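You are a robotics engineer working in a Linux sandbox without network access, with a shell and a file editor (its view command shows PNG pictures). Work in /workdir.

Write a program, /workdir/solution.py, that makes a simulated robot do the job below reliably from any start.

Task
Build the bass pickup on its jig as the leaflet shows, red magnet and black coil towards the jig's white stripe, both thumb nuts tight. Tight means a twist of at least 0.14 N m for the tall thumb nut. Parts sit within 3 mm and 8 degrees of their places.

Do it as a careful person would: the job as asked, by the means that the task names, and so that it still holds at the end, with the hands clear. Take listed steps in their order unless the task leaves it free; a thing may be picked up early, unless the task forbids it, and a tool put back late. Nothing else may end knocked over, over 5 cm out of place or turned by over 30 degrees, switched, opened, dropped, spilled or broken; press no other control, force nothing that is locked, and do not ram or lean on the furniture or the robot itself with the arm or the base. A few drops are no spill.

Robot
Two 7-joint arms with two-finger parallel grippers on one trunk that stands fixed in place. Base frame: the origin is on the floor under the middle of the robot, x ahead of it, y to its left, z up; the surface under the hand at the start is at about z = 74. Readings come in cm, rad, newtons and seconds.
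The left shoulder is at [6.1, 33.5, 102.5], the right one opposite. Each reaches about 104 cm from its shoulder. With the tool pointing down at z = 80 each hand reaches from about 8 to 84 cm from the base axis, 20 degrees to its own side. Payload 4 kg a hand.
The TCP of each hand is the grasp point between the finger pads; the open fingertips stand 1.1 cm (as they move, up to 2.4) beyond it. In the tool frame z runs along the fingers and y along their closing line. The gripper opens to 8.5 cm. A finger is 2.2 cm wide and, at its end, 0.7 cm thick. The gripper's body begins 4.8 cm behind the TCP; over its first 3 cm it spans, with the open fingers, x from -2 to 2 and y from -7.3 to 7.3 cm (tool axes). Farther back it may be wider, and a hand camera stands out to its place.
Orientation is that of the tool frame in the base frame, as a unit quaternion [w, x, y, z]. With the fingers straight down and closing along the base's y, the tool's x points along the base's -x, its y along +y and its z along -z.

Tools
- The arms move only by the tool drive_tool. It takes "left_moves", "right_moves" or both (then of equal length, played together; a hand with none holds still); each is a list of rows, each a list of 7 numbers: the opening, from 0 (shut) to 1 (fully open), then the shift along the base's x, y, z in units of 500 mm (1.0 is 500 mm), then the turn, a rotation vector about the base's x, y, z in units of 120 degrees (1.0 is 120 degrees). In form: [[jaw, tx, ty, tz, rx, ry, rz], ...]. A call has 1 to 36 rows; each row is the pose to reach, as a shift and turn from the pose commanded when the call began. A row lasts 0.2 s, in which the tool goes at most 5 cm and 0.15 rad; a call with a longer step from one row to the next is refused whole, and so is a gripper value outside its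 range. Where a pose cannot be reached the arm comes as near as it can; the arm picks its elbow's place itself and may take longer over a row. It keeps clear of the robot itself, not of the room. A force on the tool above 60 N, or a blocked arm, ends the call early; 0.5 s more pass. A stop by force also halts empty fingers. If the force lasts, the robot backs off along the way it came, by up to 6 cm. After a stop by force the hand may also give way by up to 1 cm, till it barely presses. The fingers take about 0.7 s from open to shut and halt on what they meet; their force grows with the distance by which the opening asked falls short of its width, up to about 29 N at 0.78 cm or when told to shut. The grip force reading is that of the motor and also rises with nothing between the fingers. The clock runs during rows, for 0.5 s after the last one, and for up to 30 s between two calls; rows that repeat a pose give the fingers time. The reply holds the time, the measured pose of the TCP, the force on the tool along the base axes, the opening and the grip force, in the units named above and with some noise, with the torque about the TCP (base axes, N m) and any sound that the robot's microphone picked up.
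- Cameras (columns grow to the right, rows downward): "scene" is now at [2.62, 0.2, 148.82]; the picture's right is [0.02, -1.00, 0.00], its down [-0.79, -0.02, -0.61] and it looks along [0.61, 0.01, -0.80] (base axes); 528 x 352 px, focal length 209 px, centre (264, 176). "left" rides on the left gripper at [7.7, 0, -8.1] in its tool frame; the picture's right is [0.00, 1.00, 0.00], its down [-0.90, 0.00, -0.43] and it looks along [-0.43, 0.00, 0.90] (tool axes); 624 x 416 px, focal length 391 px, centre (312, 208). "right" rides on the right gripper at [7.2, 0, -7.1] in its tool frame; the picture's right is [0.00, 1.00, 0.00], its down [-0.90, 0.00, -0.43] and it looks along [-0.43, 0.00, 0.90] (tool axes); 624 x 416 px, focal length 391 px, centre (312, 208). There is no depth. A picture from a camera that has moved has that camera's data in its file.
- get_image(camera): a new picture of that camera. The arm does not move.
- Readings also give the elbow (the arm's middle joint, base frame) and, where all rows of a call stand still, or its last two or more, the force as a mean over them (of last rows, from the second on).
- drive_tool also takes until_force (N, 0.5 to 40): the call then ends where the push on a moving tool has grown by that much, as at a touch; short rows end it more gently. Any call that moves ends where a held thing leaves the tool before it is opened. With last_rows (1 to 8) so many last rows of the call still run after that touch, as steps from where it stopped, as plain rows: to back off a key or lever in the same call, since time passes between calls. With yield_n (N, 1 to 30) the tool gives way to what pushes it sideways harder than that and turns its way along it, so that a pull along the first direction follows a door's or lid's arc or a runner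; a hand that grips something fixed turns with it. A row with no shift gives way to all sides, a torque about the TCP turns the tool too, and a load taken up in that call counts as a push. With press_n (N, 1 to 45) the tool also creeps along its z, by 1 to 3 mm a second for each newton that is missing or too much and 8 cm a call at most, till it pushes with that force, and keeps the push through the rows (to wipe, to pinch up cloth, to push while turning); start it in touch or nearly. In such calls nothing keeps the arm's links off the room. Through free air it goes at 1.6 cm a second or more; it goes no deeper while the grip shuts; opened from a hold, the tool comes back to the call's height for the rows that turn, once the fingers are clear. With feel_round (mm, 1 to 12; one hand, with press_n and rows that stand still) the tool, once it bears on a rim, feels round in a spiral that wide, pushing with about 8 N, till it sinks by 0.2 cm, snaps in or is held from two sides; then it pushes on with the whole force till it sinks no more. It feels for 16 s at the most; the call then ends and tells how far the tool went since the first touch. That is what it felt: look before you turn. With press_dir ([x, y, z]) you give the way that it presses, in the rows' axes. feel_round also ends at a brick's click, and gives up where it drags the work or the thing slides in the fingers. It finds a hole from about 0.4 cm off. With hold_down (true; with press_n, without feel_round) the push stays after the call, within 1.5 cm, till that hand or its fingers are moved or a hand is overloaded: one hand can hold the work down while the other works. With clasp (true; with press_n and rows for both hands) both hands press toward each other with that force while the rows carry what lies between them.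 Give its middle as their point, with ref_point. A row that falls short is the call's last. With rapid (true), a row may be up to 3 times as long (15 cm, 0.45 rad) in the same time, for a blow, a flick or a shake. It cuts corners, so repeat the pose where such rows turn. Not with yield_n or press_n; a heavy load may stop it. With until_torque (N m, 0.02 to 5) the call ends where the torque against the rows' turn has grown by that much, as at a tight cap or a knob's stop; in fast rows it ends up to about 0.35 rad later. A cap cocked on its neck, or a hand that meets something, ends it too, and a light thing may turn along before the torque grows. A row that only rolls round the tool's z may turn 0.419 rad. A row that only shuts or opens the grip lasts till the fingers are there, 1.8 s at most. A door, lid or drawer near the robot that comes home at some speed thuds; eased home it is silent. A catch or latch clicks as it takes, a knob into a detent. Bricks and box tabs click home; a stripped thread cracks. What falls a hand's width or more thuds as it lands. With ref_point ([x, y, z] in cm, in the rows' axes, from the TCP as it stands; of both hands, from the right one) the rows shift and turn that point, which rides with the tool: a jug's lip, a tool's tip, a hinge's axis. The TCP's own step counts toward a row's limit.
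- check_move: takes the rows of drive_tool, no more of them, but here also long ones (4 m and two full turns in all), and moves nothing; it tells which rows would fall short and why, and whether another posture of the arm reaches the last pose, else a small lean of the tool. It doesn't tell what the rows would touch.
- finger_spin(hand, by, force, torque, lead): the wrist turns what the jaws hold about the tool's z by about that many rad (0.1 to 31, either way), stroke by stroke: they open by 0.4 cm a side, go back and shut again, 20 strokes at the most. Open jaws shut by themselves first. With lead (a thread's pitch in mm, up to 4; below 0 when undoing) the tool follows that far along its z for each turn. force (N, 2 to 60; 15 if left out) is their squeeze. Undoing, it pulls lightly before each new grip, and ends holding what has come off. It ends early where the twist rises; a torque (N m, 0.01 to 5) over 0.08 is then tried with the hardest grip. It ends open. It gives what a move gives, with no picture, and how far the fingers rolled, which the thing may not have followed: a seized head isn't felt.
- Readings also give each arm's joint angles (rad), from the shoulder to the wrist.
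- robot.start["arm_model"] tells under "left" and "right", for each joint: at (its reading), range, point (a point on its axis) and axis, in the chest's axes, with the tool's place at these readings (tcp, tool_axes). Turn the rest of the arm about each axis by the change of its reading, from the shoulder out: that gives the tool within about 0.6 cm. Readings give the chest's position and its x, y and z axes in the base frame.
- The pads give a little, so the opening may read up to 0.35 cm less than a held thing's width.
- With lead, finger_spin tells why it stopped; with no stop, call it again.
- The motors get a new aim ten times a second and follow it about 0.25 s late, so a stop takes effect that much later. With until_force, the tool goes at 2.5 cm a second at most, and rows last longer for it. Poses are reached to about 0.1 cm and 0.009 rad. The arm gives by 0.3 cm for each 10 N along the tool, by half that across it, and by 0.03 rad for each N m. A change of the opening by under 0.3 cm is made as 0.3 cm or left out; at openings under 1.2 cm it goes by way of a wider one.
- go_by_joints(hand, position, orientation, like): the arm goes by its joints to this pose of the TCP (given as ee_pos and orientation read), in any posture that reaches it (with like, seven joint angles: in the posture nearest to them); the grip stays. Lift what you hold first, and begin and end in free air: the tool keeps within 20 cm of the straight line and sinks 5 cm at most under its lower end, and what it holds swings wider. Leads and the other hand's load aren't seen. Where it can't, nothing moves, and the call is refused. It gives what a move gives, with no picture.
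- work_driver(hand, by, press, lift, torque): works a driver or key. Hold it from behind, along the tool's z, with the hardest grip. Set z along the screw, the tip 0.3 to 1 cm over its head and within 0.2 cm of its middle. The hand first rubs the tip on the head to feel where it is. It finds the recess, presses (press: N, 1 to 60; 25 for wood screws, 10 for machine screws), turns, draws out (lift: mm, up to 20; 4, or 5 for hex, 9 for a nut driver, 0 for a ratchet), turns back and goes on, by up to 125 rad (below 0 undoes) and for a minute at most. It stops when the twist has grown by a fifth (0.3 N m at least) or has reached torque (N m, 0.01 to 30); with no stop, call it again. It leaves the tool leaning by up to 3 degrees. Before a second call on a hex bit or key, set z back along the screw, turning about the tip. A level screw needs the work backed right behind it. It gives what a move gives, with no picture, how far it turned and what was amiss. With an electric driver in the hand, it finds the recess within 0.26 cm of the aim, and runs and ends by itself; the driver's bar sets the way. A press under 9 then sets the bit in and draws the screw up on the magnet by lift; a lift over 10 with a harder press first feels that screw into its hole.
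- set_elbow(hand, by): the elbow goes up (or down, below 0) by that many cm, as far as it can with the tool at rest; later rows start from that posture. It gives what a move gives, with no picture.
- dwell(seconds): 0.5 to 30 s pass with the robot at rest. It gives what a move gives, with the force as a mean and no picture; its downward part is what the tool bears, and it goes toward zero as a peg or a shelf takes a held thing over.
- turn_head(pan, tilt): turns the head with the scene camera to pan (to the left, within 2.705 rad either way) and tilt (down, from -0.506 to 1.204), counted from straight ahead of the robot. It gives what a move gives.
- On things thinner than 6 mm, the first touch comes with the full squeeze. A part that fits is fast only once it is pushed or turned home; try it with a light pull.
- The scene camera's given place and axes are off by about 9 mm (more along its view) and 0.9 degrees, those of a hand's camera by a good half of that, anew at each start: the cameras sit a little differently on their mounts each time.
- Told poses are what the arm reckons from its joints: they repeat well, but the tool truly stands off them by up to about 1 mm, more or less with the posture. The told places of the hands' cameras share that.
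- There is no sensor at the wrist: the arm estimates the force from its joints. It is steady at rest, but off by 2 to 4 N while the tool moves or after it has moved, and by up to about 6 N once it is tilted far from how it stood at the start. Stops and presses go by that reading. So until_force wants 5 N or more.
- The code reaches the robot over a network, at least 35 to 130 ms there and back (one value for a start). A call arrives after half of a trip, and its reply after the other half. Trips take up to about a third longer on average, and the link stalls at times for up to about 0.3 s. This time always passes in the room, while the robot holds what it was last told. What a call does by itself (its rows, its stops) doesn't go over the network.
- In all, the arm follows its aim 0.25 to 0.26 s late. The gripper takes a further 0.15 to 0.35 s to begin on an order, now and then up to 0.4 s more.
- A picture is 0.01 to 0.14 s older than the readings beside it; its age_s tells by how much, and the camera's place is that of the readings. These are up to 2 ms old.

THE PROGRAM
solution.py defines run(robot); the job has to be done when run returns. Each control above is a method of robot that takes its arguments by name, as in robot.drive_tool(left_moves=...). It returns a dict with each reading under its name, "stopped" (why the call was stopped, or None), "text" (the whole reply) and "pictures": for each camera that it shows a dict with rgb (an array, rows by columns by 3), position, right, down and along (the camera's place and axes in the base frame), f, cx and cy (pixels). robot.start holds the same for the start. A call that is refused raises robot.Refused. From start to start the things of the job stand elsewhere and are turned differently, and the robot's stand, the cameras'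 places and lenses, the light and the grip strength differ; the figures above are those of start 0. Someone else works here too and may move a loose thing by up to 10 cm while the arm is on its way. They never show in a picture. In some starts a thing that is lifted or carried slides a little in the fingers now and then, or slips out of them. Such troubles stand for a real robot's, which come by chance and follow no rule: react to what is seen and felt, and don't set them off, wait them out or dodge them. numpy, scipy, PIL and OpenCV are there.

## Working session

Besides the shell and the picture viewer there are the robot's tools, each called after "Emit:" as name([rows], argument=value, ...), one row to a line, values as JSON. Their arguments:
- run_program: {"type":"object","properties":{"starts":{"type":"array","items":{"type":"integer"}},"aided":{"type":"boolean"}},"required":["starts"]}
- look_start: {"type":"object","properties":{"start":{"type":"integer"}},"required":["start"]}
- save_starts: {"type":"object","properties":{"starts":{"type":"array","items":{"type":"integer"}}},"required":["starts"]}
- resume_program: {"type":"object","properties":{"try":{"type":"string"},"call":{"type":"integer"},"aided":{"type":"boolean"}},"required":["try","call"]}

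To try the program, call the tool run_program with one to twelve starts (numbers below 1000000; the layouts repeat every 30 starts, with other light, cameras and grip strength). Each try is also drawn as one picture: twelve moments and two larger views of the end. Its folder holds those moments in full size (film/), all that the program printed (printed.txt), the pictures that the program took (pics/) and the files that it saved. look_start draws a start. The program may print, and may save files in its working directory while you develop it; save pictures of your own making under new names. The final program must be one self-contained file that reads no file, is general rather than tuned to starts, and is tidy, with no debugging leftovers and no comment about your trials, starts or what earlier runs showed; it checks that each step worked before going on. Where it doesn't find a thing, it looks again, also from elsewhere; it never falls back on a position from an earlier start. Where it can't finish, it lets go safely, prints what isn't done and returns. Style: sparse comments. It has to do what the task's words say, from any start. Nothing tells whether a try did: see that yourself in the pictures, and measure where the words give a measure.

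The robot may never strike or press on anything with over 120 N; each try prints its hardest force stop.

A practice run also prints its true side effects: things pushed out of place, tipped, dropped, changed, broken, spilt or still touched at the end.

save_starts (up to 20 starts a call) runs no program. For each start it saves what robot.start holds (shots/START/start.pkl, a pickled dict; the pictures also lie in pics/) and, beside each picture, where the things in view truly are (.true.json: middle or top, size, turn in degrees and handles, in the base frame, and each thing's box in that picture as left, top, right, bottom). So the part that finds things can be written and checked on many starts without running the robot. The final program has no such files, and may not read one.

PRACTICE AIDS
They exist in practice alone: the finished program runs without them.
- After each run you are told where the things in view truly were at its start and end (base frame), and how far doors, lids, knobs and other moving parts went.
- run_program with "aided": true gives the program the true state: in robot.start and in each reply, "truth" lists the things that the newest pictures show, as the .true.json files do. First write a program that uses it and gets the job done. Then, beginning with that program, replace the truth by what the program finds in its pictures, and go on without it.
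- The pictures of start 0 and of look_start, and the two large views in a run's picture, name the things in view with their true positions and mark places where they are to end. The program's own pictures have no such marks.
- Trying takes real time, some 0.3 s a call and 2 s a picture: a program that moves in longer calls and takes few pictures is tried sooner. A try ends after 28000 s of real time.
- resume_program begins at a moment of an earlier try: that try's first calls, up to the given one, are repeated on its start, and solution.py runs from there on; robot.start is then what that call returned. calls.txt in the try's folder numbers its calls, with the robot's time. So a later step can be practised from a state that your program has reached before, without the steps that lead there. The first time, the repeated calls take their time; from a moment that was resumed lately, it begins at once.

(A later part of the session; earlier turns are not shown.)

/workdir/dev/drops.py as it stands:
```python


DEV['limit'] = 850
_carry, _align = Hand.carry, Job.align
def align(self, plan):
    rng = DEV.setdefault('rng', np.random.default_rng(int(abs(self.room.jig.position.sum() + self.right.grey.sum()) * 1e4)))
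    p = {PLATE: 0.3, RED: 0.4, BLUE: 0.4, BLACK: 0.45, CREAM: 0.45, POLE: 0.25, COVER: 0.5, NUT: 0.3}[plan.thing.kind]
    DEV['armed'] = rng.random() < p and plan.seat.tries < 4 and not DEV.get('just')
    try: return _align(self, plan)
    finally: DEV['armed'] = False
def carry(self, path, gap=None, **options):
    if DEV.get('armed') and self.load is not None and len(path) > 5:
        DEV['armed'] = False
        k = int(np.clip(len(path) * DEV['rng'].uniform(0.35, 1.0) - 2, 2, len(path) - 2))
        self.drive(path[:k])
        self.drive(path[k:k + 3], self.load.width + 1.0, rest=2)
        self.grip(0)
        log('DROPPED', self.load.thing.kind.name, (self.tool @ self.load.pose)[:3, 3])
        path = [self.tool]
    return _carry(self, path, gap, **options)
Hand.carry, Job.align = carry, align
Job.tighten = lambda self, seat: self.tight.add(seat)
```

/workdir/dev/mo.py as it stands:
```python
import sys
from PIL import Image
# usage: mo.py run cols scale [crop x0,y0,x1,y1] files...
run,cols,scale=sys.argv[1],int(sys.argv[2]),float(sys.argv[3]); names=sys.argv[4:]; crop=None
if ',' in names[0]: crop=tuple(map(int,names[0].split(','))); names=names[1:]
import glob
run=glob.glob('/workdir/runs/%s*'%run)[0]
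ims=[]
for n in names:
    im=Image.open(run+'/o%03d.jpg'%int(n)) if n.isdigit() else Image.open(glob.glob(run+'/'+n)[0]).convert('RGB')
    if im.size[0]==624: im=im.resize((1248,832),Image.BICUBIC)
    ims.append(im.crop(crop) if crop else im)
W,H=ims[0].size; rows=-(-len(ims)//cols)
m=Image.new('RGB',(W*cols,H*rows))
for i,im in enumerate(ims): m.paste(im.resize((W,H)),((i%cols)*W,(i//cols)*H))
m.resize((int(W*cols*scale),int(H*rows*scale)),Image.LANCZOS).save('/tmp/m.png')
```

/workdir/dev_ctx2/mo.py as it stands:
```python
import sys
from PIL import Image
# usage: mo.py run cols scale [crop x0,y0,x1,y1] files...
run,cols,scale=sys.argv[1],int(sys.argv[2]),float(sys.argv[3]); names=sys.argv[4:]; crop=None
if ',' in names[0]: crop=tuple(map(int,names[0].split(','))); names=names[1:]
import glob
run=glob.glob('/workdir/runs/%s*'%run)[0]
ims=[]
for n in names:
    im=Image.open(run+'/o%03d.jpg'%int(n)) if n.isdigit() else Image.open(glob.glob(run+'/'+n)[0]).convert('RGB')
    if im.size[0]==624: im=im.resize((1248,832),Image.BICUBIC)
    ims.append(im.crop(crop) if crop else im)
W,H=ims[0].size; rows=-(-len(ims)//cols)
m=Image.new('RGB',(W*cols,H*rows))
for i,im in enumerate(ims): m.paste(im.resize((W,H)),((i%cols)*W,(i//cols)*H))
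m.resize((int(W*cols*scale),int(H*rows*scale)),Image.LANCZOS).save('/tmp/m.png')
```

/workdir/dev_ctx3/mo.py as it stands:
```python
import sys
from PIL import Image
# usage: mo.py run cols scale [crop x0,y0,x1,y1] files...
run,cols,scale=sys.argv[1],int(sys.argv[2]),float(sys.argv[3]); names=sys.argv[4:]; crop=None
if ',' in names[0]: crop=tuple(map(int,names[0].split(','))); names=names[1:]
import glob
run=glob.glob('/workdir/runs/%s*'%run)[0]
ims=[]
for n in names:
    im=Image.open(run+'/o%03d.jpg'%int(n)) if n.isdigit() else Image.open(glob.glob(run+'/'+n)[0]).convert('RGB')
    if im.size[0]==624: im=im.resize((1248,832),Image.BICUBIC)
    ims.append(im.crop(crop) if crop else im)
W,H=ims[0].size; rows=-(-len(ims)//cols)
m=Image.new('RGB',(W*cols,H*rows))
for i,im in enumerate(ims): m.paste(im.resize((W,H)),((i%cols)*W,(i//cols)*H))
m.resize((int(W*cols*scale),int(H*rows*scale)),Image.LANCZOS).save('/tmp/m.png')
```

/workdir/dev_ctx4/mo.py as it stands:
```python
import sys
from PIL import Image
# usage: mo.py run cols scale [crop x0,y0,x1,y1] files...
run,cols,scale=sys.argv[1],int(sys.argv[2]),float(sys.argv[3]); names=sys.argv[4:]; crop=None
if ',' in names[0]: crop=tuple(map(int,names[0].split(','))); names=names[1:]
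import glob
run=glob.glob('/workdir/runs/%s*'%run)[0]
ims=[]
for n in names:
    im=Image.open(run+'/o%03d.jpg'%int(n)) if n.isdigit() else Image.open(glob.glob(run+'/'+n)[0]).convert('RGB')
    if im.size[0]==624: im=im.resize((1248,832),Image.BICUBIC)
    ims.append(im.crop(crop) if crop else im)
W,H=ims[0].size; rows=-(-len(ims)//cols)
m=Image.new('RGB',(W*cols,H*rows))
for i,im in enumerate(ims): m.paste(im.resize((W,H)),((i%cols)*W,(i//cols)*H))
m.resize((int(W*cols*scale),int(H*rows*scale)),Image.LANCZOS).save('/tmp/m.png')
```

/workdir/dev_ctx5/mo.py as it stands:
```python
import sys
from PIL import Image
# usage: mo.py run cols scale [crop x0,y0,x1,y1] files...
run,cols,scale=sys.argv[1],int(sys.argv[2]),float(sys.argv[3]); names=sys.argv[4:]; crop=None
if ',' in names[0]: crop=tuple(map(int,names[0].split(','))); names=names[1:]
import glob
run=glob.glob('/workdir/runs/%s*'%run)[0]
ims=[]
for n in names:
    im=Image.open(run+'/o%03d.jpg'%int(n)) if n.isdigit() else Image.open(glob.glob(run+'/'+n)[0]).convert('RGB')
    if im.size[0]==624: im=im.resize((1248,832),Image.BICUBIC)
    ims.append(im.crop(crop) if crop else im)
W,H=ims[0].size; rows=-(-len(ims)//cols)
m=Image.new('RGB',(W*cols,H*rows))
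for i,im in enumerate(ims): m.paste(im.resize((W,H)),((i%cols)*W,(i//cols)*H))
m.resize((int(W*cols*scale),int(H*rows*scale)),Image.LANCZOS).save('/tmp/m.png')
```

Emit:
run_program(starts=[93,94,101,102,103,104,105,108], aided=true)

```text
start 93: the program ran to its end; ended at 1512 s after 709 calls; force stops 0; side effects: none; picture: runs/028_start93/film.png
truly, at the start (base frame, cm): brass base plate middle [82.9, 21.3, 76.0], turned 42.0 degrees; red bar magnet middle [47.0, 3.3, 74.5], turned -112.0 degrees; black coil middle [70.2, -21.9, 75.1], turned -19.0 degrees; pole piece middle [78.0, -10.9, 75.2], turned 36.0 degrees; pole piece middle [68.3, -40.6, 76.0], turned -58.0 degrees; pole piece middle [41.2, -35.0, 75.2], turned 117.0 degrees; pole piece middle [78.7, -43.2, 75.2], turned -69.0 degrees; blue bar magnet middle [66.6, 19.4, 75.3], turned -44.0 degrees; cream coil middle [74.2, -33.5, 75.5], turned -54.0 degrees; pole piece middle [53.1, -7.1, 75.2], turned -165.0 degrees; pole piece middle [69.4, -4.1, 75.2], turned -162.0 degrees; pole piece middle [52.2, -1.6, 75.2], turned -71.0 degrees; pole piece middle [45.5, -29.0, 75.2], turned -82.0 degrees; pickup cover middle [51.6, 20.0, 76.2], turned 112.0 degrees; tall thumb nut middle [70.9, -14.0, 74.8], turned 59.0 degrees; tall thumb nut middle [55.6, -21.0, 74.8], turned 124.0 degrees
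truly, at the end (base frame, cm): brass base plate middle [61.6, -11.0, 76.8], turned 90.0 degrees; red bar magnet middle [60.4, -11.0, 75.9], turned -90.0 degrees; black coil middle [60.5, -11.0, 77.1], turned -90.0 degrees; pole piece middle [60.4, -10.0, 77.6], turned 74.0 degrees; pole piece middle [62.7, -13.9, 77.6], turned -146.0 degrees; pole piece middle [60.4, -8.1, 77.6], turned 67.0 degrees; blue bar magnet middle [62.7, -11.0, 75.9], turned -90.0 degrees; cream coil middle [62.7, -11.0, 77.1], turned 90.0 degrees; pole piece middle [62.7, -8.1, 77.6], turned -97.0 degrees; pole piece middle [60.4, -11.9, 77.6], turned 140.0 degrees; pole piece middle [62.7, -10.0, 77.6], turned -18.0 degrees; pole piece middle [62.7, -12.0, 77.6], turned 2.0 degrees; pickup cover middle [61.6, -10.9, 77.0], turned 90.0 degrees; tall thumb nut middle [61.6, -4.6, 78.4], turned 116.0 degrees; red cage nut middle [60.4, 51.2, 91.0], turned -90.0 degrees; new valve middle [60.4, 44.7, 83.6], turned -90.0 degrees
truly, parts that move: valve amplifier tone knob turns from 0 (shut) to 300 (open) degrees: 0 at the start, 0 to 0 on the way, 0 at the end; valve amplifier volume knob turns from 0 (shut) to 300 (open) degrees: 0 at the start, 0 to 0 on the way, 0 at the end
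c114 the blue magnet slipped out of the fingers; looking again
c185 the black coil slipped out of the fingers; looking again
c203 the black coil slipped out of the fingers; looking again
c240 the cream coil slipped out of the fingers; looking again
c276 the pole piece slipped out of the fingers; looking again
c350 the pole piece slipped out of the fingers; looking again
c386 the pole piece slipped out of the fingers; looking again
c467 the pole piece slipped out of the fingers; looking again
c561 the cover slipped out of the fingers; looking again
c579 the cover slipped out of the fingers; looking again
c709 The pickup is built.
c709 real time 1938 s, cpu 286 s

start 94: the program ran to its end; ended at 991 s after 500 calls; force stops 0; side effects: none; picture: runs/028_start94/film.png
truly, at the start (base frame, cm): brass base plate middle [51.1, 27.4, 76.4], turned -95.0 degrees; red bar magnet middle [77.7, 3.0, 74.5], turned 53.0 degrees; black coil middle [61.8, -34.6, 75.3], turned -64.0 degrees; pole piece middle [60.0, -25.4, 76.0], turned -114.0 degrees; pole piece middle [68.8, 1.6, 75.2], turned -19.0 degrees; pole piece middle [69.7, -14.0, 75.2], turned -8.0 degrees; pole piece middle [49.9, -36.2, 76.0], turned -140.0 degrees; blue bar magnet middle [72.4, 11.0, 75.0], turned -163.0 degrees; cream coil middle [75.0, -8.1, 74.7], turned 112.0 degrees; pole piece middle [53.1, -10.7, 75.2], turned -17.0 degrees; pole piece middle [55.5, -29.1, 76.0], turned 149.0 degrees; pole piece middle [51.8, -13.5, 75.2], turned 174.0 degrees; pole piece middle [54.3, -3.4, 75.2], turned -76.0 degrees; pickup cover middle [50.0, 6.1, 75.6], turned 156.0 degrees; tall thumb nut middle [46.5, -10.8, 74.8], turned 107.0 degrees; tall thumb nut middle [56.2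, -17.8, 75.4], turned 30.0 degrees
truly, at the end (base frame, cm): brass base plate middle [61.5, -6.0, 76.8], turned -90.0 degrees; pole piece middle [60.3, -8.9, 77.6], turned 124.0 degrees; pole piece middle [62.7, -7.0, 77.6], turned 56.0 degrees; pole piece middle [60.3, -7.0, 77.6], turned -36.0 degrees; pole piece middle [62.7, -5.1, 77.6], turned 51.0 degrees; pole piece middle [62.7, -8.9, 77.6], turned -119.0 degrees; pickup cover middle [61.5, -6.0, 77.0], turned 90.0 degrees; tall thumb nut middle [61.6, 0.4, 78.4], turned 94.0 degrees; tall thumb nut middle [61.6, -12.4, 78.4], turned -166.0 degrees; pole piece board middle [49.8, -29.6, 74.8], turned -62.0 degrees; new valve middle [60.4, 49.7, 83.6], turned -90.0 degrees; burnt valve middle [61.6, 35.5, 79.1], turned -90.0 degrees; valve cage middle [60.4, 56.2, 84.7], turned -90.0 degrees; valve amplifier tone knob middle [55.3, 56.5, 77.2], turned to 0.0 degrees (shut 0.0, open 300.0); valve holding block middle [61.6, 35.5, 75.0], turned -90.0 degrees; valve amplifier volume knob middle [55.3, 62.2, 77.2], turned to 0.0 degrees (shut 0.0, open 300.0)
truly, parts that move: valve amplifier tone knob turns from 0 (shut) to 300 (open) degrees: 0 at the start, 0 to 0 on the way, 0 at the end; valve amplifier volume knob turns from 0 (shut) to 300 (open) degrees: 0 at the start, 0 to 0 on the way, 0 at the end
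c63 the base plate slipped out of the fingers; looking again
c159 the cream coil is not where it was seen; looking again
c177 the cream coil slipped out of the fingers; looking again
c195 the cream coil slipped out of the fingers; looking again
c500 The pickup is built.
c500 real time 1414 s, cpu 158 s

start 101: the program ran to its end; ended at 1296 s after 627 calls; force stops 0; side effects: none; picture: runs/028_start101/film.png
truly, at the start (base frame, cm): brass base plate middle [71.5, -11.8, 76.7], turned -16.0 degrees; red bar magnet middle [78.3, -8.5, 74.5], turned 122.0 degrees; black coil middle [70.6, -32.5, 75.5], turned -90.0 degrees; pole piece middle [68.7, -40.0, 76.0], turned 169.0 degrees; pole piece middle [56.3, -26.1, 75.2], turned 75.0 degrees; pole piece middle [78.3, -18.6, 75.2], turned 147.0 degrees; pole piece middle [73.0, -51.2, 75.2], turned 119.0 degrees; blue bar magnet middle [71.3, -18.7, 74.5], turned 91.0 degrees; cream coil middle [57.0, -15.5, 74.7], turned 92.0 degrees; pole piece middle [76.0, -30.3, 76.0], turned -38.0 degrees; pole piece middle [72.8, -44.5, 75.2], turned -100.0 degrees; pole piece middle [67.4, -28.2, 76.0], turned 140.0 degrees; pole piece middle [60.2, -45.0, 75.2], turned 32.0 degrees; pickup cover middle [48.0, -12.6, 75.6], turned -81.0 degrees; tall thumb nut middle [83.7, -37.4, 74.8], turned -136.0 degrees; tall thumb nut middle [44.1, -28.0, 74.8], turned 145.0 degrees
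truly, at the end (base frame, cm): brass base plate middle [66.6, -11.0, 76.8], turned -90.0 degrees; red bar magnet middle [65.4, -11.0, 75.9], turned 90.0 degrees; pole piece middle [67.8, -12.0, 77.6], turned 158.0 degrees; pole piece middle [67.7, -8.1, 77.6], turned -129.0 degrees; blue bar magnet middle [67.8, -10.9, 75.9], turned -91.0 degrees; cream coil middle [67.8, -11.0, 77.1], turned 90.0 degrees; pole piece middle [67.7, -10.0, 77.6], turned -137.0 degrees; pickup cover middle [66.6, -11.0, 77.0], turned 90.0 degrees; tall thumb nut middle [66.6, -17.4, 78.4], turned -4.0 degrees; tall thumb nut middle [66.6, -4.6, 78.4], turned -3.0 degrees; valve cage middle [65.4, 51.2, 84.7], turned -90.0 degrees; burnt valve middle [66.6, 30.5, 79.1], turned -90.0 degrees; valve holding block middle [66.6, 30.5, 75.0], turned -90.0 degrees
c113 the blue magnet slipped out of the fingers; looking again
c157 the black coil slipped out of the fingers; looking again
c189 the black coil slipped out of the fingers; looking again
c196 there is no way to take the black coil; looking again
c203 there is no way to take the black coil; looking again
c210 there is no way to take the black coil; looking again
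c217 there is no way to take the black coil; looking again
c237 there is no way to take the black coil; looking again
c459 the pole piece slipped out of the fingers; looking again
c477 the pole piece slipped out of the fingers; looking again
c489 the fingers met something over the pole piece; looking again
c522 the cover slipped out of the fingers; looking again
c627 The pickup is built.
c627 real time 1743 s, cpu 260 s

start 102: the program ran to its end; ended at 1179 s after 577 calls; force stops 0; side effects: none; picture: runs/028_start102/film.png
truly, at the start (base frame, cm): brass base plate middle [50.1, -13.4, 75.6], turned -36.0 degrees; red bar magnet middle [36.5, -5.5, 74.5], turned -152.0 degrees; black coil middle [72.6, -4.9, 74.7], turned -169.0 degrees; pole piece middle [71.2, -13.2, 75.2], turned -104.0 degrees; pole piece middle [70.1, -9.3, 75.2], turned 27.0 degrees; pole piece middle [69.2, -0.8, 75.2], turned -180.0 degrees; pole piece middle [43.4, -1.6, 75.2], turned -62.0 degrees; blue bar magnet middle [78.3, 8.0, 74.5], turned 124.0 degrees; cream coil middle [65.0, -34.0, 75.5], turned 87.0 degrees; pole piece middle [74.3, -12.8, 75.2], turned 100.0 degrees; pole piece middle [58.1, -47.0, 75.2], turned 59.0 degrees; pole piece middle [73.2, -21.3, 75.2], turned 148.0 degrees; pickup cover middle [56.0, 17.9, 76.4], turned 30.0 degrees; tall thumb nut middle [71.9, -45.7, 74.8], turned 79.0 degrees; tall thumb nut middle [72.1, -17.1, 74.8], turned -162.0 degrees; pole piece board middle [63.6, -32.5, 74.8], turned -90.0 degrees
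truly, at the end (base frame, cm): brass base plate middle [61.6, -11.0, 76.8], turned -90.0 degrees; red bar magnet middle [60.5, -11.0, 75.9], turned -90.0 degrees; black coil middle [60.5, -11.0, 77.1], turned -90.0 degrees; pole piece middle [62.8, -8.1, 77.6], turned 96.0 degrees; pole piece middle [60.5, -10.0, 77.6], turned 168.0 degrees; cream coil middle [62.7, -11.0, 77.1], turned 90.0 degrees; pole piece middle [62.8, -10.0, 77.6], turned 152.0 degrees; pole piece middle [60.5, -8.2, 77.6], turned 154.0 degrees; pole piece middle [62.8, -11.9, 77.6], turned -129.0 degrees; pickup cover middle [61.7, -11.0, 77.0], turned 90.0 degrees; tall thumb nut middle [61.6, -4.6, 78.4], turned 105.0 degrees; tall thumb nut middle [61.6, -17.4, 78.4], turned 61.0 degrees; red cage nut middle [60.4, 51.2, 91.0], turned -90.0 degrees; new valve middle [60.4, 44.7, 83.6], turned -90.0 degrees; valve cage middle [60.4, 51.2, 84.7], turned -90.0 degrees; valve amplifier tone knob middle [55.3, 51.5, 77.2], turned to 0.0 degrees (shut 0.0, open 300.0)
truly, parts that move: valve amplifier tone knob turns from 0 (shut) to 300 (open) degrees: 0 at the start, 0 to 0 on the way, 0 at the end; valve amplifier volume knob turns from 0 (shut) to 300 (open) degrees: 0 at the start, 0 to 0 on the way, 0 at the end
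c187 the pole piece slipped out of the fingers; looking again
c205 the pole piece slipped out of the fingers; looking again
c259 the pole piece slipped out of the fingers; looking again
c452 the cover slipped out of the fingers; looking again
c548 the thumb nut slipped out of the fingers; looking again
c577 The pickup is built.
c577 real time 1606 s, cpu 193 s

start 103: the program ran to its end; ended at 1187 s after 580 calls; force stops 0; side effects: none; picture: runs/028_start103/film.png
truly, at the start (base frame, cm): brass base plate middle [49.1, -0.1, 75.6], turned -155.0 degrees; red bar magnet middle [58.3, -3.3, 74.5], turned 5.0 degrees; black coil middle [57.5, -42.6, 74.7], turned 176.0 degrees; pole piece middle [77.9, -22.0, 76.0], turned -122.0 degrees; pole piece middle [64.2, 6.0, 75.2], turned -147.0 degrees; pole piece middle [71.8, -14.2, 75.2], turned -36.0 degrees; pole piece middle [51.7, -8.7, 75.2], turned 170.0 degrees; blue bar magnet middle [67.9, 11.6, 75.3], turned -44.0 degrees; cream coil middle [39.2, -22.4, 74.7], turned 14.0 degrees; pole piece middle [47.8, -36.4, 75.2], turned 46.0 degrees; pole piece middle [79.8, -2.7, 75.2], turned 154.0 degrees; pole piece middle [77.7, 1.6, 75.2], turned -132.0 degrees; pole piece middle [57.0, -12.8, 75.2], turned 103.0 degrees; pickup cover middle [46.0, 22.8, 76.1], turned -143.0 degrees; tall thumb nut middle [79.5, -7.7, 74.8], turned -37.0 degrees; tall thumb nut middle [67.2, -37.9, 75.2], turned -97.0 degrees
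truly, at the end (base frame, cm): brass base plate middle [66.6, -6.0, 76.8], turned 90.0 degrees; red bar magnet middle [65.4, -5.9, 75.9], turned 90.0 degrees; black coil middle [65.4, -5.9, 77.1], turned -90.0 degrees; pole piece middle [67.7, -6.9, 77.6], turned -56.0 degrees; pole piece middle [67.7, -3.1, 77.6], turned -99.0 degrees; pole piece middle [67.7, -5.0, 77.6], turned 78.0 degrees; pole piece middle [65.4, -6.9, 77.6], turned 53.0 degrees; blue bar magnet middle [67.7, -6.0, 75.9], turned -90.0 degrees; cream coil middle [67.7, -6.0, 77.1], turned 90.0 degrees; pole piece middle [67.7, -8.8, 77.6], turned 144.0 degrees; pole piece middle [65.4, -3.1, 77.6], turned -142.0 degrees; pole piece middle [65.4, -5.0, 77.6], turned -63.0 degrees; pole piece middle [65.4, -8.8, 77.6], turned 123.0 degrees; pickup cover middle [66.6, -6.0, 77.0], turned 90.0 degrees; tall thumb nut middle [66.6, -12.4, 78.4], turned 72.0 degrees; tall thumb nut middle [66.6, 0.4, 78.4], turned 75.0 degrees
truly, parts that move: valve amplifier tone knob turns from 0 (shut) to 300 (open) degrees: 0 at the start, 0 to 0 on the way, 0 at the end
c151 the cream coil slipped out of the fingers; looking again
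c223 the pole piece slipped out of the fingers; looking again
c241 the pole piece slipped out of the fingers; looking again
c256 the pole piece slipped out of the fingers; looking again
c359 the pole piece slipped out of the fingers; looking again
c377 the pole piece slipped out of the fingers; looking again
c447 the cover slipped out of the fingers; looking again
c580 The pickup is built.
c580 real time 1619 s, cpu 212 s

start 104: the program ran to its end; ended at 1287 s after 639 calls; force stops 0; side effects: none; picture: runs/028_start104/film.png
truly, at the start (base frame, cm): brass base plate middle [66.4, 2.6, 77.0], turned -85.0 degrees; red bar magnet middle [54.7, 10.8, 75.3], turned 123.0 degrees; black coil middle [40.4, -46.5, 74.7], turned 19.0 degrees; pole piece middle [46.2, -2.4, 75.2], turned 113.0 degrees; pole piece middle [55.3, -46.3, 75.2], turned 121.0 degrees; pole piece middle [54.0, -7.0, 75.2], turned -114.0 degrees; pole piece middle [44.0, -29.4, 75.2], turned -10.0 degrees; blue bar magnet middle [77.3, -6.6, 74.5], turned -114.0 degrees; cream coil middle [74.1, -17.4, 74.7], turned 83.0 degrees; pole piece middle [68.7, -31.5, 76.0], turned -68.0 degrees; pole piece middle [50.9, -16.1, 75.2], turned -8.0 degrees; pole piece middle [65.7, -28.1, 76.0], turned 164.0 degrees; pole piece middle [69.0, -12.0, 75.2], turned 118.0 degrees; pickup cover middle [37.2, 2.0, 75.6], turned -87.0 degrees; tall thumb nut middle [80.2, -37.2, 74.8], turned 43.0 degrees; tall thumb nut middle [63.4, -48.6, 74.8], turned 108.0 degrees
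truly, at the end (base frame, cm): brass base plate middle [61.6, -10.9, 76.8], turned -90.0 degrees; red bar magnet middle [60.4, -10.9, 75.9], turned 90.0 degrees; black coil middle [60.4, -10.9, 77.1], turned 90.0 degrees; pole piece middle [60.4, -8.1, 77.6], turned 169.0 degrees; pole piece middle [60.4, -11.8, 77.6], turned -101.0 degrees; pole piece middle [62.7, -9.9, 77.6], turned 7.0 degrees; pole piece middle [60.4, -10.0, 77.6], turned 78.0 degrees; cream coil middle [62.7, -10.9, 77.1], turned 90.0 degrees; pole piece middle [60.5, -13.8, 77.6], turned 143.0 degrees; pole piece middle [62.8, -11.8, 77.6], turned -114.0 degrees; pole piece middle [62.7, -8.0, 77.6], turned -173.0 degrees; pickup cover middle [61.7, -11.0, 77.0], turned -90.0 degrees; tall thumb nut middle [61.6, -4.6, 78.4], turned 72.0 degrees; tall thumb nut middle [61.6, -17.4, 78.4], turned 27.0 degrees; red cage nut middle [60.4, 51.2, 91.0], turned -90.0 degrees; new valve middle [60.4, 44.7, 83.6], turned -90.0 degrees
truly, parts that move: valve amplifier tone knob turns from 0 (shut) to 300 (open) degrees: 0 at the start, 0 to 0 on the way, 0 at the end; valve amplifier volume knob turns from 0 (shut) to 300 (open) degrees: 0 at the start, 0 to 0 on the way, 0 at the end
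c67 the base plate slipped out of the fingers; looking again
c153 the black coil slipped out of the fingers; looking again
c171 the black coil slipped out of the fingers; looking again
c220 the cream coil slipped out of the fingers; looking again
c274 the pole piece slipped out of the fingers; looking again
c389 the pole piece slipped out of the fingers; looking again
c407 the pole piece slipped out of the fingers; looking again
c449 the left arm finds no way to [ 49. -15.  78.]; looking again
c485 the pole piece slipped out of the fingers; looking again
c639 The pickup is built.
c639 real time 1733 s, cpu 202 s

start 105: the program ran to its end; ended at 1124 s after 558 calls; force stops 0; side effects: none; picture: runs/028_start105/film.png
truly, at the start (base frame, cm): brass base plate middle [75.2, 23.4, 75.6], turned 133.0 degrees; red bar magnet middle [75.0, -0.7, 74.5], turned -29.0 degrees; black coil middle [65.4, -46.8, 74.7], turned 142.0 degrees; pole piece middle [68.7, -14.5, 75.2], turned 142.0 degrees; pole piece middle [42.6, -9.2, 75.2], turned -75.0 degrees; pole piece middle [65.6, -38.2, 76.0], turned -161.0 degrees; pole piece middle [70.3, -10.2, 75.2], turned -52.0 degrees; blue bar magnet middle [71.2, 20.9, 75.1], turned -30.0 degrees; cream coil middle [74.4, -36.3, 75.5], turned 155.0 degrees; pole piece middle [43.2, -34.2, 75.2], turned 49.0 degrees; pole piece middle [61.8, -32.8, 76.0], turned -134.0 degrees; pole piece middle [43.2, -24.5, 75.2], turned -172.0 degrees; pole piece middle [65.7, -27.5, 76.0], turned -41.0 degrees; pickup cover middle [52.7, 10.6, 76.4], turned 89.0 degrees; tall thumb nut middle [60.5, -20.1, 75.6], turned -171.0 degrees; tall thumb nut middle [50.3, -17.2, 74.8], turned 129.0 degrees
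truly, at the end (base frame, cm): brass base plate middle [61.6, -11.0, 76.8], turned 90.0 degrees; blue bar magnet middle [62.8, -11.0, 75.9], turned -91.0 degrees; pickup cover middle [61.7, -11.0, 77.0], turned 90.0 degrees; tall thumb nut middle [61.6, -4.6, 78.4], turned 138.0 degrees; tall thumb nut middle [61.6, -17.4, 78.4], turned 26.0 degrees; red cage nut middle [60.4, 51.2, 91.0], turned -90.0 degrees; new valve middle [60.4, 44.7, 83.6], turned -90.0 degrees; valve cage middle [60.4, 51.2, 84.7], turned -90.0 degrees; valve amplifier tone knob middle [55.3, 51.5, 77.2], turned to 0.0 degrees (shut 0.0, open 300.0); burnt valve middle [61.6, 30.5, 79.1], turned -90.0 degrees; valve amplifier volume knob middle [55.3, 57.2, 77.2], turned to 0.0 degrees (shut 0.0, open 300.0); valve holding block middle [61.6, 30.5, 75.0], turned -90.0 degrees; pole piece board middle [63.6, -32.5, 74.8], turned -90.0 degrees; valve amplifier middle [64.8, 51.0, 82.7], turned -90.0 degrees
truly, parts that move: valve amplifier tone knob turns from 0 (shut) to 300 (open) degrees: 0 at the start, 0 to 0 on the way, 0 at the end; valve amplifier volume knob turns from 0 (shut) to 300 (open) degrees: 0 at the start, 0 to 0 on the way, 0 at the end
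c122 the blue magnet slipped out of the fingers; looking again
c188 the black coil slipped out of the fingers; looking again
c206 the black coil slipped out of the fingers; looking again
c278 the pole piece slipped out of the fingers; looking again
c433 the pole piece slipped out of the fingers; looking again
c558 The pickup is built.
c558 real time 1520 s, cpu 166 s

start 108: the program ran to its end; ended at 1017 s after 504 calls; force stops 0; side effects: none; picture: runs/028_start108/film.png
truly, at the start (base frame, cm): brass base plate middle [77.2, 17.0, 75.6], turned 172.0 degrees; red bar magnet middle [80.6, -9.5, 74.5], turned 38.0 degrees; black coil middle [48.9, -46.8, 74.7], turned 129.0 degrees; pole piece middle [83.6, -37.2, 75.2], turned -16.0 degrees; pole piece middle [83.0, -16.1, 75.2], turned 109.0 degrees; pole piece middle [49.2, -10.5, 75.2], turned -118.0 degrees; blue bar magnet middle [53.0, -24.8, 74.5], turned -70.0 degrees; cream coil middle [77.8, -28.1, 75.3], turned -156.0 degrees; pole piece middle [76.3, -40.8, 76.0], turned -113.0 degrees; pole piece middle [65.9, -48.9, 75.2], turned -102.0 degrees; pole piece middle [59.0, -15.1, 75.2], turned 73.0 degrees; pole piece middle [64.1, -51.9, 75.2], turned 90.0 degrees; pickup cover middle [46.4, 8.1, 76.1], turned 33.0 degrees; tall thumb nut middle [64.6, -28.1, 75.2], turned 114.0 degrees; tall thumb nut middle [44.1, -27.7, 74.8], turned 101.0 degrees; pole piece board middle [68.6, -37.5, 74.8], turned -90.0 degrees
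truly, at the end (base frame, cm): brass base plate middle [66.6, -16.0, 76.8], turned 90.0 degrees; red bar magnet middle [65.5, -16.0, 75.9], turned 90.0 degrees; pole piece middle [67.7, -15.0, 77.6], turned -167.0 degrees; pickup cover middle [66.6, -15.9, 77.0], turned 89.0 degrees; tall thumb nut middle [66.6, -22.4, 78.4], turned 14.0 degrees; tall thumb nut middle [66.6, -9.6, 78.4], turned -48.0 degrees; red cage nut middle [65.4, 46.2, 91.0], turned -90.0 degrees; valve amplifier tone knob middle [60.3, 46.5, 77.2], turned to 0.0 degrees (shut 0.0, open 300.0); new valve middle [65.4, 39.7, 83.6], turned -90.0 degrees; valve cage middle [65.4, 46.2, 84.7], turned -90.0 degrees; valve amplifier volume knob middle [60.3, 52.2, 77.2], turned to 0.0 degrees (shut 0.0, open 300.0); burnt valve middle [66.6, 25.5, 79.1], turned -90.0 degrees; pole piece board middle [68.6, -37.5, 74.8], turned -90.0 degrees
truly, parts that move: valve amplifier tone knob turns from 0 (shut) to 300 (open) degrees: 0 at the start, 0 to 0 on the way, 0 at the end; valve amplifier volume knob turns from 0 (shut) to 300 (open) degrees: 0 at the start, 0 to 0 on the way, 0 at the end
c115 the blue magnet slipped out of the fingers; looking again
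c352 the cover slipped out of the fingers; looking again
c456 the thumb nut slipped out of the fingers; looking again
c504 The pickup is built.
c504 real time 1427 s, cpu 138 s
```

```bash
cd /workdir; for f in runs/028_*; do echo == $f; grep -A14 DROPPED $f/log.txt | grep "DROPPED\|PLAN\|looked\|gone" | sed 's/<o.*//' | awk '/DROPPED/{printf "\n%s %s %s %s %s |",$1,$3,$5,$6,$7} /looked/{printf " m%s%s%s%s%s%s%s%s",$(NF-7),$(NF-6),$(NF-5),$(NF-4),$(NF-3),$(NF-2),$(NF-1),$NF} /PLAN/{$2="";printf "%s",substr($0,1,62)} /gone/{printf " GONE"}'; echo; done | cut -c1-200; grep -h "check True" runs/028_*/log.txt | grep -v " 0\]\]\| [1-3]\]\]" | cut -c1-150
```

```text
== runs/028_start101

c112 blue [ 67.76 -10.94 | m[00000000]c120  blue magnet [ 67.69 -11.54 75.69] seat right 1.98 0.00 1
c156 black [ 65.82 -12.38 | m[00000000]c164  black coil [ 65.91 -15.22 77.91] slide right 1.24 0.00 3
c188 black [ 65.55 -11.3 | m[00000000]
c458 pole [ 70.13 -36.84 | m[00000000]c466  pole piece [ 70.83 -40.08 74.76] seat right 0.48 0.00 0.
c476 pole [ 68.72 -29.83 | m[00000000]c484  pole piece [ 69.37 -32.43 74.76] seat right 0.68 0.00 0.
== runs/028_start102

c186 pole [ 62.77 -10.03 | m[00000000]
c204 pole [63.47 -9.1 80.48] | m[00000000]
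c258 pole [51.94 -6.94 77.28] | m[00000000]
c451 cover -3.73 79.73]  |
c547 thumb [ 60.13 -17.06 | m[00000000]c555  thumb nut [ 58.27 -16.8 75.18] seat right 0.00 0.00 1.96
== runs/028_start103

c150 cream [ 54.15 -13.82 | m[00000000]c158  cream coil [ 51.37 -15.35 73.99] seat right 1.07 0.00 2.
c222 pole [62.4 -9.8 79.04] | m[00000000]
c240 pole [61.93 -7.51 78.01] | m[00000000]
c376 pole [61.29 -7.2 77.89] | m[00000000]
c446 cover -4.74 79.59]  |
== runs/028_start104

c66 base [62.06 -9.57 78.73] | m[00000000]c78  base plate [63.23 -6.4 76.27] seat right 0.52 -10.00 0.38
c152 black [ 58.25 -14.81 | GONE m[00000000]c160  black coil [ 53.2 -16.46 74.01] seat right 0.71 0.00 2.1
c170 black [ 59.36 -11.76 | m[00000000]c178  black coil [ 53.72 -13. 73.99] turn right 1.32 0.00 1.40
c219 cream [ 68.33 -14.16 | m[00000000]c227  cream coil [ 70.3 -15.02 73.98] seat right 1.14 0.00 2.1
c273 pole [62.71 -9.98 78.94] | m[00000000]
c388 pole [ 57.88 -29.12 | m[00000000]c396  pole piece [ 57.28 -32.17 75.69] seat right 0.47 0.00 0.
c406 pole [ 58.69 -23.55 | m[00000000]c414  pole piece [ 58.14 -26.23 75.69] seat right 0.47 0.00 0.
c484 pole [ 55.79 -11.25 | m[00000000]
== runs/028_start105

c121 blue [66.38 2.1 79.99] | m[00000000]c129  blue magnet [67.95 6.12 74.83] seat left 1.01 0.00 1.08 c141  blue magnet [67.98 6.13 74.79] turn left 1.93 10.00 7.40
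c187 black [ 61.84 -20.98 | m[00000000]c195  black coil [ 62.05 -21.8 75.53] seat right 0.10 0.00 2.1
c205 black [ 60.92 -13.71 | m[00000000]c213  black coil [ 60.68 -14.64 76.4 ] seat right 0.71 0.00 2.
c277 pole [ 66.39 -12.79 | m[00000000]
c432 pole [ 54.25 -10.59 | m[00000000]
== runs/028_start108

c114 blue [ 61.63 -19.67 | m[00000000]c122  blue magnet [ 61.2 -19.51 73.96] aside right 4.55 10.00 c134  blue magnet [ 40. -16. 73.98] seat right 0.40 0.00 1.08 
c351 cover -4.96 79.5 ] | m[00000000]
c455 thumb [ 66.57 -22.4 | m[00000000]c463  thumb nut [ 61.71 -20.82 74.6 ] turn right 1.74 -38.00 1
== runs/028_start93

c113 blue [65.24 7.76 80.21] | m[00000000]c121  blue magnet [65.55 11.32 74.79] seat right 0.79 -10.00 1c134  blue magnet [65.53 11.33 74.76] turn left 1.67 10.00 7.4
c184 black [ 60.93 -11.52 | m[00000000]c192  black coil [ 62.2 -12.98 76.35] seat right 0.38 0.00 2.1
c202 black [ 60.93 -11.64 | m[00000000]c210  black coil [ 61.74 -12.46 76.33] seat right 0.76 0.00 2.
c239 cream [ 63.17 -12.03 | GONE m[00000000]c247  cream coil [ 68.77 -15.83 73.95] seat right 2.01 0.00 2.
c275 pole [67.4 -5.27 78.86] |
c349 pole [ 63.86 -19.46 | m[00000000]
c385 pole [ 70.72 -27.49 | m[00000000]c393  pole piece [ 71.75 -29.19 74.75] seat right 0.46 0.00 0.
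c560 cover -2.54 79.5 ] |
c578 cover -5.38 79.51]  |
== runs/028_start94

c62 base [57.73 6.55 78.73] | GONE m[00000000]c70  base plate [56.82 5.89 75.06] seat right 0.01 0.00 0.38 2
c176 cream [68.61 -2.31 80. | GONE m[00000000]c184  cream coil [70.81 0.42 73.99] seat left 2.67 10.00 2.15 
c194 cream [64.8 -4.43 78.94] | m[00000000]c202  cream coil [68.5 -1.4 74.56] slide right 0.76 0.00 3 3 0
c338 check True  T[[[60.50 -10.00 77.60] 167.00 180]] <o084=c336> <o085=c338>
c209 check True  T[[[60.50 -11.00 77.10] 90.00 180]] <o044=c207> <o045=c209>
c156 check True  T[[[67.80 -16.00 75.90] -90.00 180]] <o024=c154> <o025=c156>
c174 check True  T[[[62.70 -11.00 75.90] -90.00 180]] <o029=c172> <o030=c174>
c507 check True  T[[[60.40 -11.90 77.60] 140.00 180]] <o131=c505> <o132=c507>
```

```bash
cd /workdir; awk -F'[c ]' '($2>=186 && $2<=262) || /no way/' runs/028_start101/log.txt | grep -v " board" | cut -c1-200 | head -70; echo; awk -F'[c ]' '($2>=436 && $2<=460)' runs/028_start104/log.txt | grep -v " board\|sits" | cut -c1-200
```

```text
c188 DROPPED black coil [ 65.55 -11.3   79.87] 
c189 slip None 0.00 [ 65.78 -10.59  82.95] 
c196 sits black coil 0.24 3.00 [-0.04  0.04  0.64] 0.52 0.75 0.00 jig 0.71 [-0.05 -0.01 -0.1 ] 
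c196 candidate black coil 0 0.66 0.42 [ 65.98 -11.82  77.16] 
c196 sits blue magnet 0.77 1.33 [0.09 0.06 0.04] 0.02 0.06 0.02 jig 0.71 [-0.05 -0.01 -0.1 ] 
c196 looked again [ 65.55 -11.3   74.98] [0 0 0 0 0 0 0 0]  <o038=c192> <o039=c194> <o040=c196>
there is no way to take the black coil; looking again
c203 sits black coil 0.27 2.93 [-0.03  0.03  0.48] 0.32 0.64 0.00 jig 0.73 [-0.05 -0.01 -0.09] 
c203 candidate black coil 0 0.71 0.50 [ 65.99 -11.82  77.1 ] 
c203 sits blue magnet 0.76 1.23 [0.08 0.05 0.03] 0.00 0.06 0.02 jig 0.73 [-0.05 -0.01 -0.09] 
c203 looked again [ 65.98 -11.82  74.98] [0 0 0 0 0 0 0 0]  <o041=c199> <o042=c201> <o043=c203>
there is no way to take the black coil; looking again
c210 sits black coil 0.27 2.93 [-0.03  0.01  0.53] 0.38 0.68 0.00 jig 0.71 [-0.04 -0.01 -0.07] 
c210 candidate black coil 0 0.70 0.58 [ 66.   -11.82  77.13] 
c210 sits blue magnet 0.74 1.26 [0.07 0.05 0.04] 0.01 0.06 0.02 jig 0.71 [-0.04 -0.01 -0.07] 
c210 looked again [ 65.99 -11.82  74.98] [0 0 0 0 0 0 0 0]  <o044=c206> <o045=c208> <o046=c210>
there is no way to take the black coil; looking again
c217 sits black coil 0.28 2.93 [-0.03  0.03  0.47] 0.37 0.57 0.00 jig 0.72 [-0.04 -0.02 -0.09] 
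c217 candidate black coil 0 0.70 0.66 [ 66.   -11.83  77.08] 
c217 sits blue magnet 0.77 1.11 [ 0.09  0.06 -0.02] -0.03 -0.01 0.01 jig 0.72 [-0.04 -0.02 -0.09] 
c217 looked again [ 66.   -11.82  74.98] [0 0 0 0 0 0 0 0]  <o047=c213> <o048=c215> <o049=c217>
there is no way to take the black coil; looking again
c224 sits black coil 0.28 2.93 [-0.03  0.04  0.5 ] 0.40 0.59 0.00 jig 0.72 [-0.05 -0.02 -0.1 ] 
c224 looked again [ 66.   -11.83  74.98] [0 0 1 0 0 0 0 0]  <o050=c220> <o051=c222> <o052=c224>
c237 candidate black coil 0 0.71 0.74 [ 66.05 -11.83  77.18] 
c237 candidate black coil 0 0.71 0.70 [ 66.05 -11.83  77.18] 
there is no way to take the black coil; looking again
c244 sits black coil 0.21 2.84 [-0.02 -0.13  0.1 ] 0.04 0.16 0.00 jig 0.69 [-0.01 -0.01 -0.02] 
c244 candidate black coil 0 0.69 0.76 [ 66.04 -11.82  77.12] 
c244 candidate black coil 0 0.28 0.36 [ 67.13 -11.79  77.3 ] 
c244 candidate black coil 0 0.28 0.36 [66.26 -9.67 76.77] 
c244 candidate black coil 0 0.26 0.36 [ 67.14 -11.77  77.34] 
c244 looked again [ 66.05 -11.83  74.98] [0 0 1 0 0 0 0 0]  <o053=c240> <o054=c242> <o055=c244>
c256 candidate black coil 1 0.65 0.42 [ 67.31 -11.81  77.15] 
c256 PLAN black coil [ 67.31 -11.81  77.15] turn right 2.45 0.00 1.40 3.20 0.00 
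c256 via clearing right False None [-16.90 -6.30 -6.27|1.023 -0.140 -1.899] 

c437 swing 
c440 inspect pole piece [0.61] 0.47 [-0.02 -0.13 0.00|0.000 -0.000 0.032]  T[[[49.40 -15.40 74.50] 64.00 90]] <o116=c435> <o117=c440>
c441 descended [0.02 -0.01 0.03|-0.000 0.001 -0.003] False 2.76 
c442 gripped 0.96 0.94 26.10 [-1.40 -2.40 1.40] 
c444 via clearing left True None [-0.05 -0.02 -0.03|0.071 -0.052 -0.106] 
c447 swing 
c451 set down True [-0.01 0.01 -0.06|0.006 -0.001 -0.007] [-2.10 -1.40 3.30] 
c453 via clearing left False None [4.82 -4.60 10.51|-0.833 -0.494 2.490] 
```

```bash
cd /workdir; python3 dev/mo.py 028_start101 3 0.9 300,100,1000,600 38 39 40 53 54 55; cp /tmp/m.png /tmp/m1.png; python3 dev/mo.py 028_start93 2 0.7 84 85; awk -F'[c ]' '($2>=256 && $2<=300)' runs/028_start101/log.txt | grep -v " board" | cut -c1-200 | head -30
```

```text
c256 candidate black coil 1 0.65 0.42 [ 67.31 -11.81  77.15] 
c256 PLAN black coil [ 67.31 -11.81  77.15] turn right 2.45 0.00 1.40 3.20 0.00 
c256 via clearing right False None [-16.90 -6.30 -6.27|1.023 -0.140 -1.899] 
c263 inspect black coil [0.55] 0.41 [-0.56 0.17 0.29|0.127 0.066 0.153]  T[[[66.40 -11.70 77.80] -90.00 40]] <o056=c261> <o057=c263>
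c263 PLAN black coil [ 66.75 -11.64  77.45] turn left 1.77 0.00 1.40 3.20 0.00 
c269 inspect black coil [0.48] 0.43 [0.11 0.07 -0.27|-0.026 0.041 -0.039]  T[[[66.40 -11.70 77.80] -90.00 40]] <o058=c267> <o059=c269>
c270 descended [0.01 0.00 0.01|-0.000 0.003 0.003] False 3.25 
c271 gripped 1.45 1.40 31.70 [0.60 -1.00 -0.20] 
c274 load 0.76 0.51 [0.17 -0.02 0.19|0.013 0.166 0.002] False 
c274 held  <o060=c274>
c276 set down False [0.02 0.05 -0.23|-0.004 0.001 0.000] [-0.60 1.60 4.60] 
c284 sits red magnet 0.75 2.11 [-0.02  0.03  0.  ] -0.00 0.00 0.01 jig 0.70 [-0.05 -0.02 -0.07] 
c284 sits blue magnet 0.72 3.00 [0.05 0.06 0.06] 0.04 0.09 0.01 jig 0.70 [-0.05 -0.02 -0.07] 
c284 looked again [ 66.58 -10.93  74.98] [0 0 0 0 0 0 0 0]  <o061=c280> <o062=c282> <o063=c284>
c284 PLAN black coil [44.    6.   73.98] seat right 0.19 0.00 2.15 3.95 0.00 
c289 inspect black coil [0.79] 0.72 [-0.13 -0.04 -0.04|-0.001 -0.001 0.022]  T[[[43.90 5.90 74.70] -44.00 0]] <o064=c287> <o065=c289>
c290 descended [0.02 0.01 0.05|0.003 -0.006 -0.001] False 4.00 
c291 gripped 2.12 2.15 31.70 [1.50 1.00 3.00] 
c294 load 0.66 0.75 [0.04 0.01 -0.03|0.010 -0.000 0.003] False 
c294 base 0.74 0.45 [-0.01 0.03 -0.04|0.000 0.000 0.000]  <o066=c294>
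c294 error [0.03 -0.04 -0.00|-0.005 -0.009 0.003] 
c296 load 0.70 0.75 [-0.01 -0.01 0.01|-0.000 -0.002 -0.003] False 
c296 base 0.79 0.41 [0.00 0.03 -0.03|0.000 0.000 0.001]  <o067=c296>
c296 error [-0.01 0.05 -0.07|0.005 0.003 -0.005] 
c297 descent False 0.09 0.00 [-0.04 -0.03  0.   -0.   -0.  ] [-1.10 0.30 5.50] 
```

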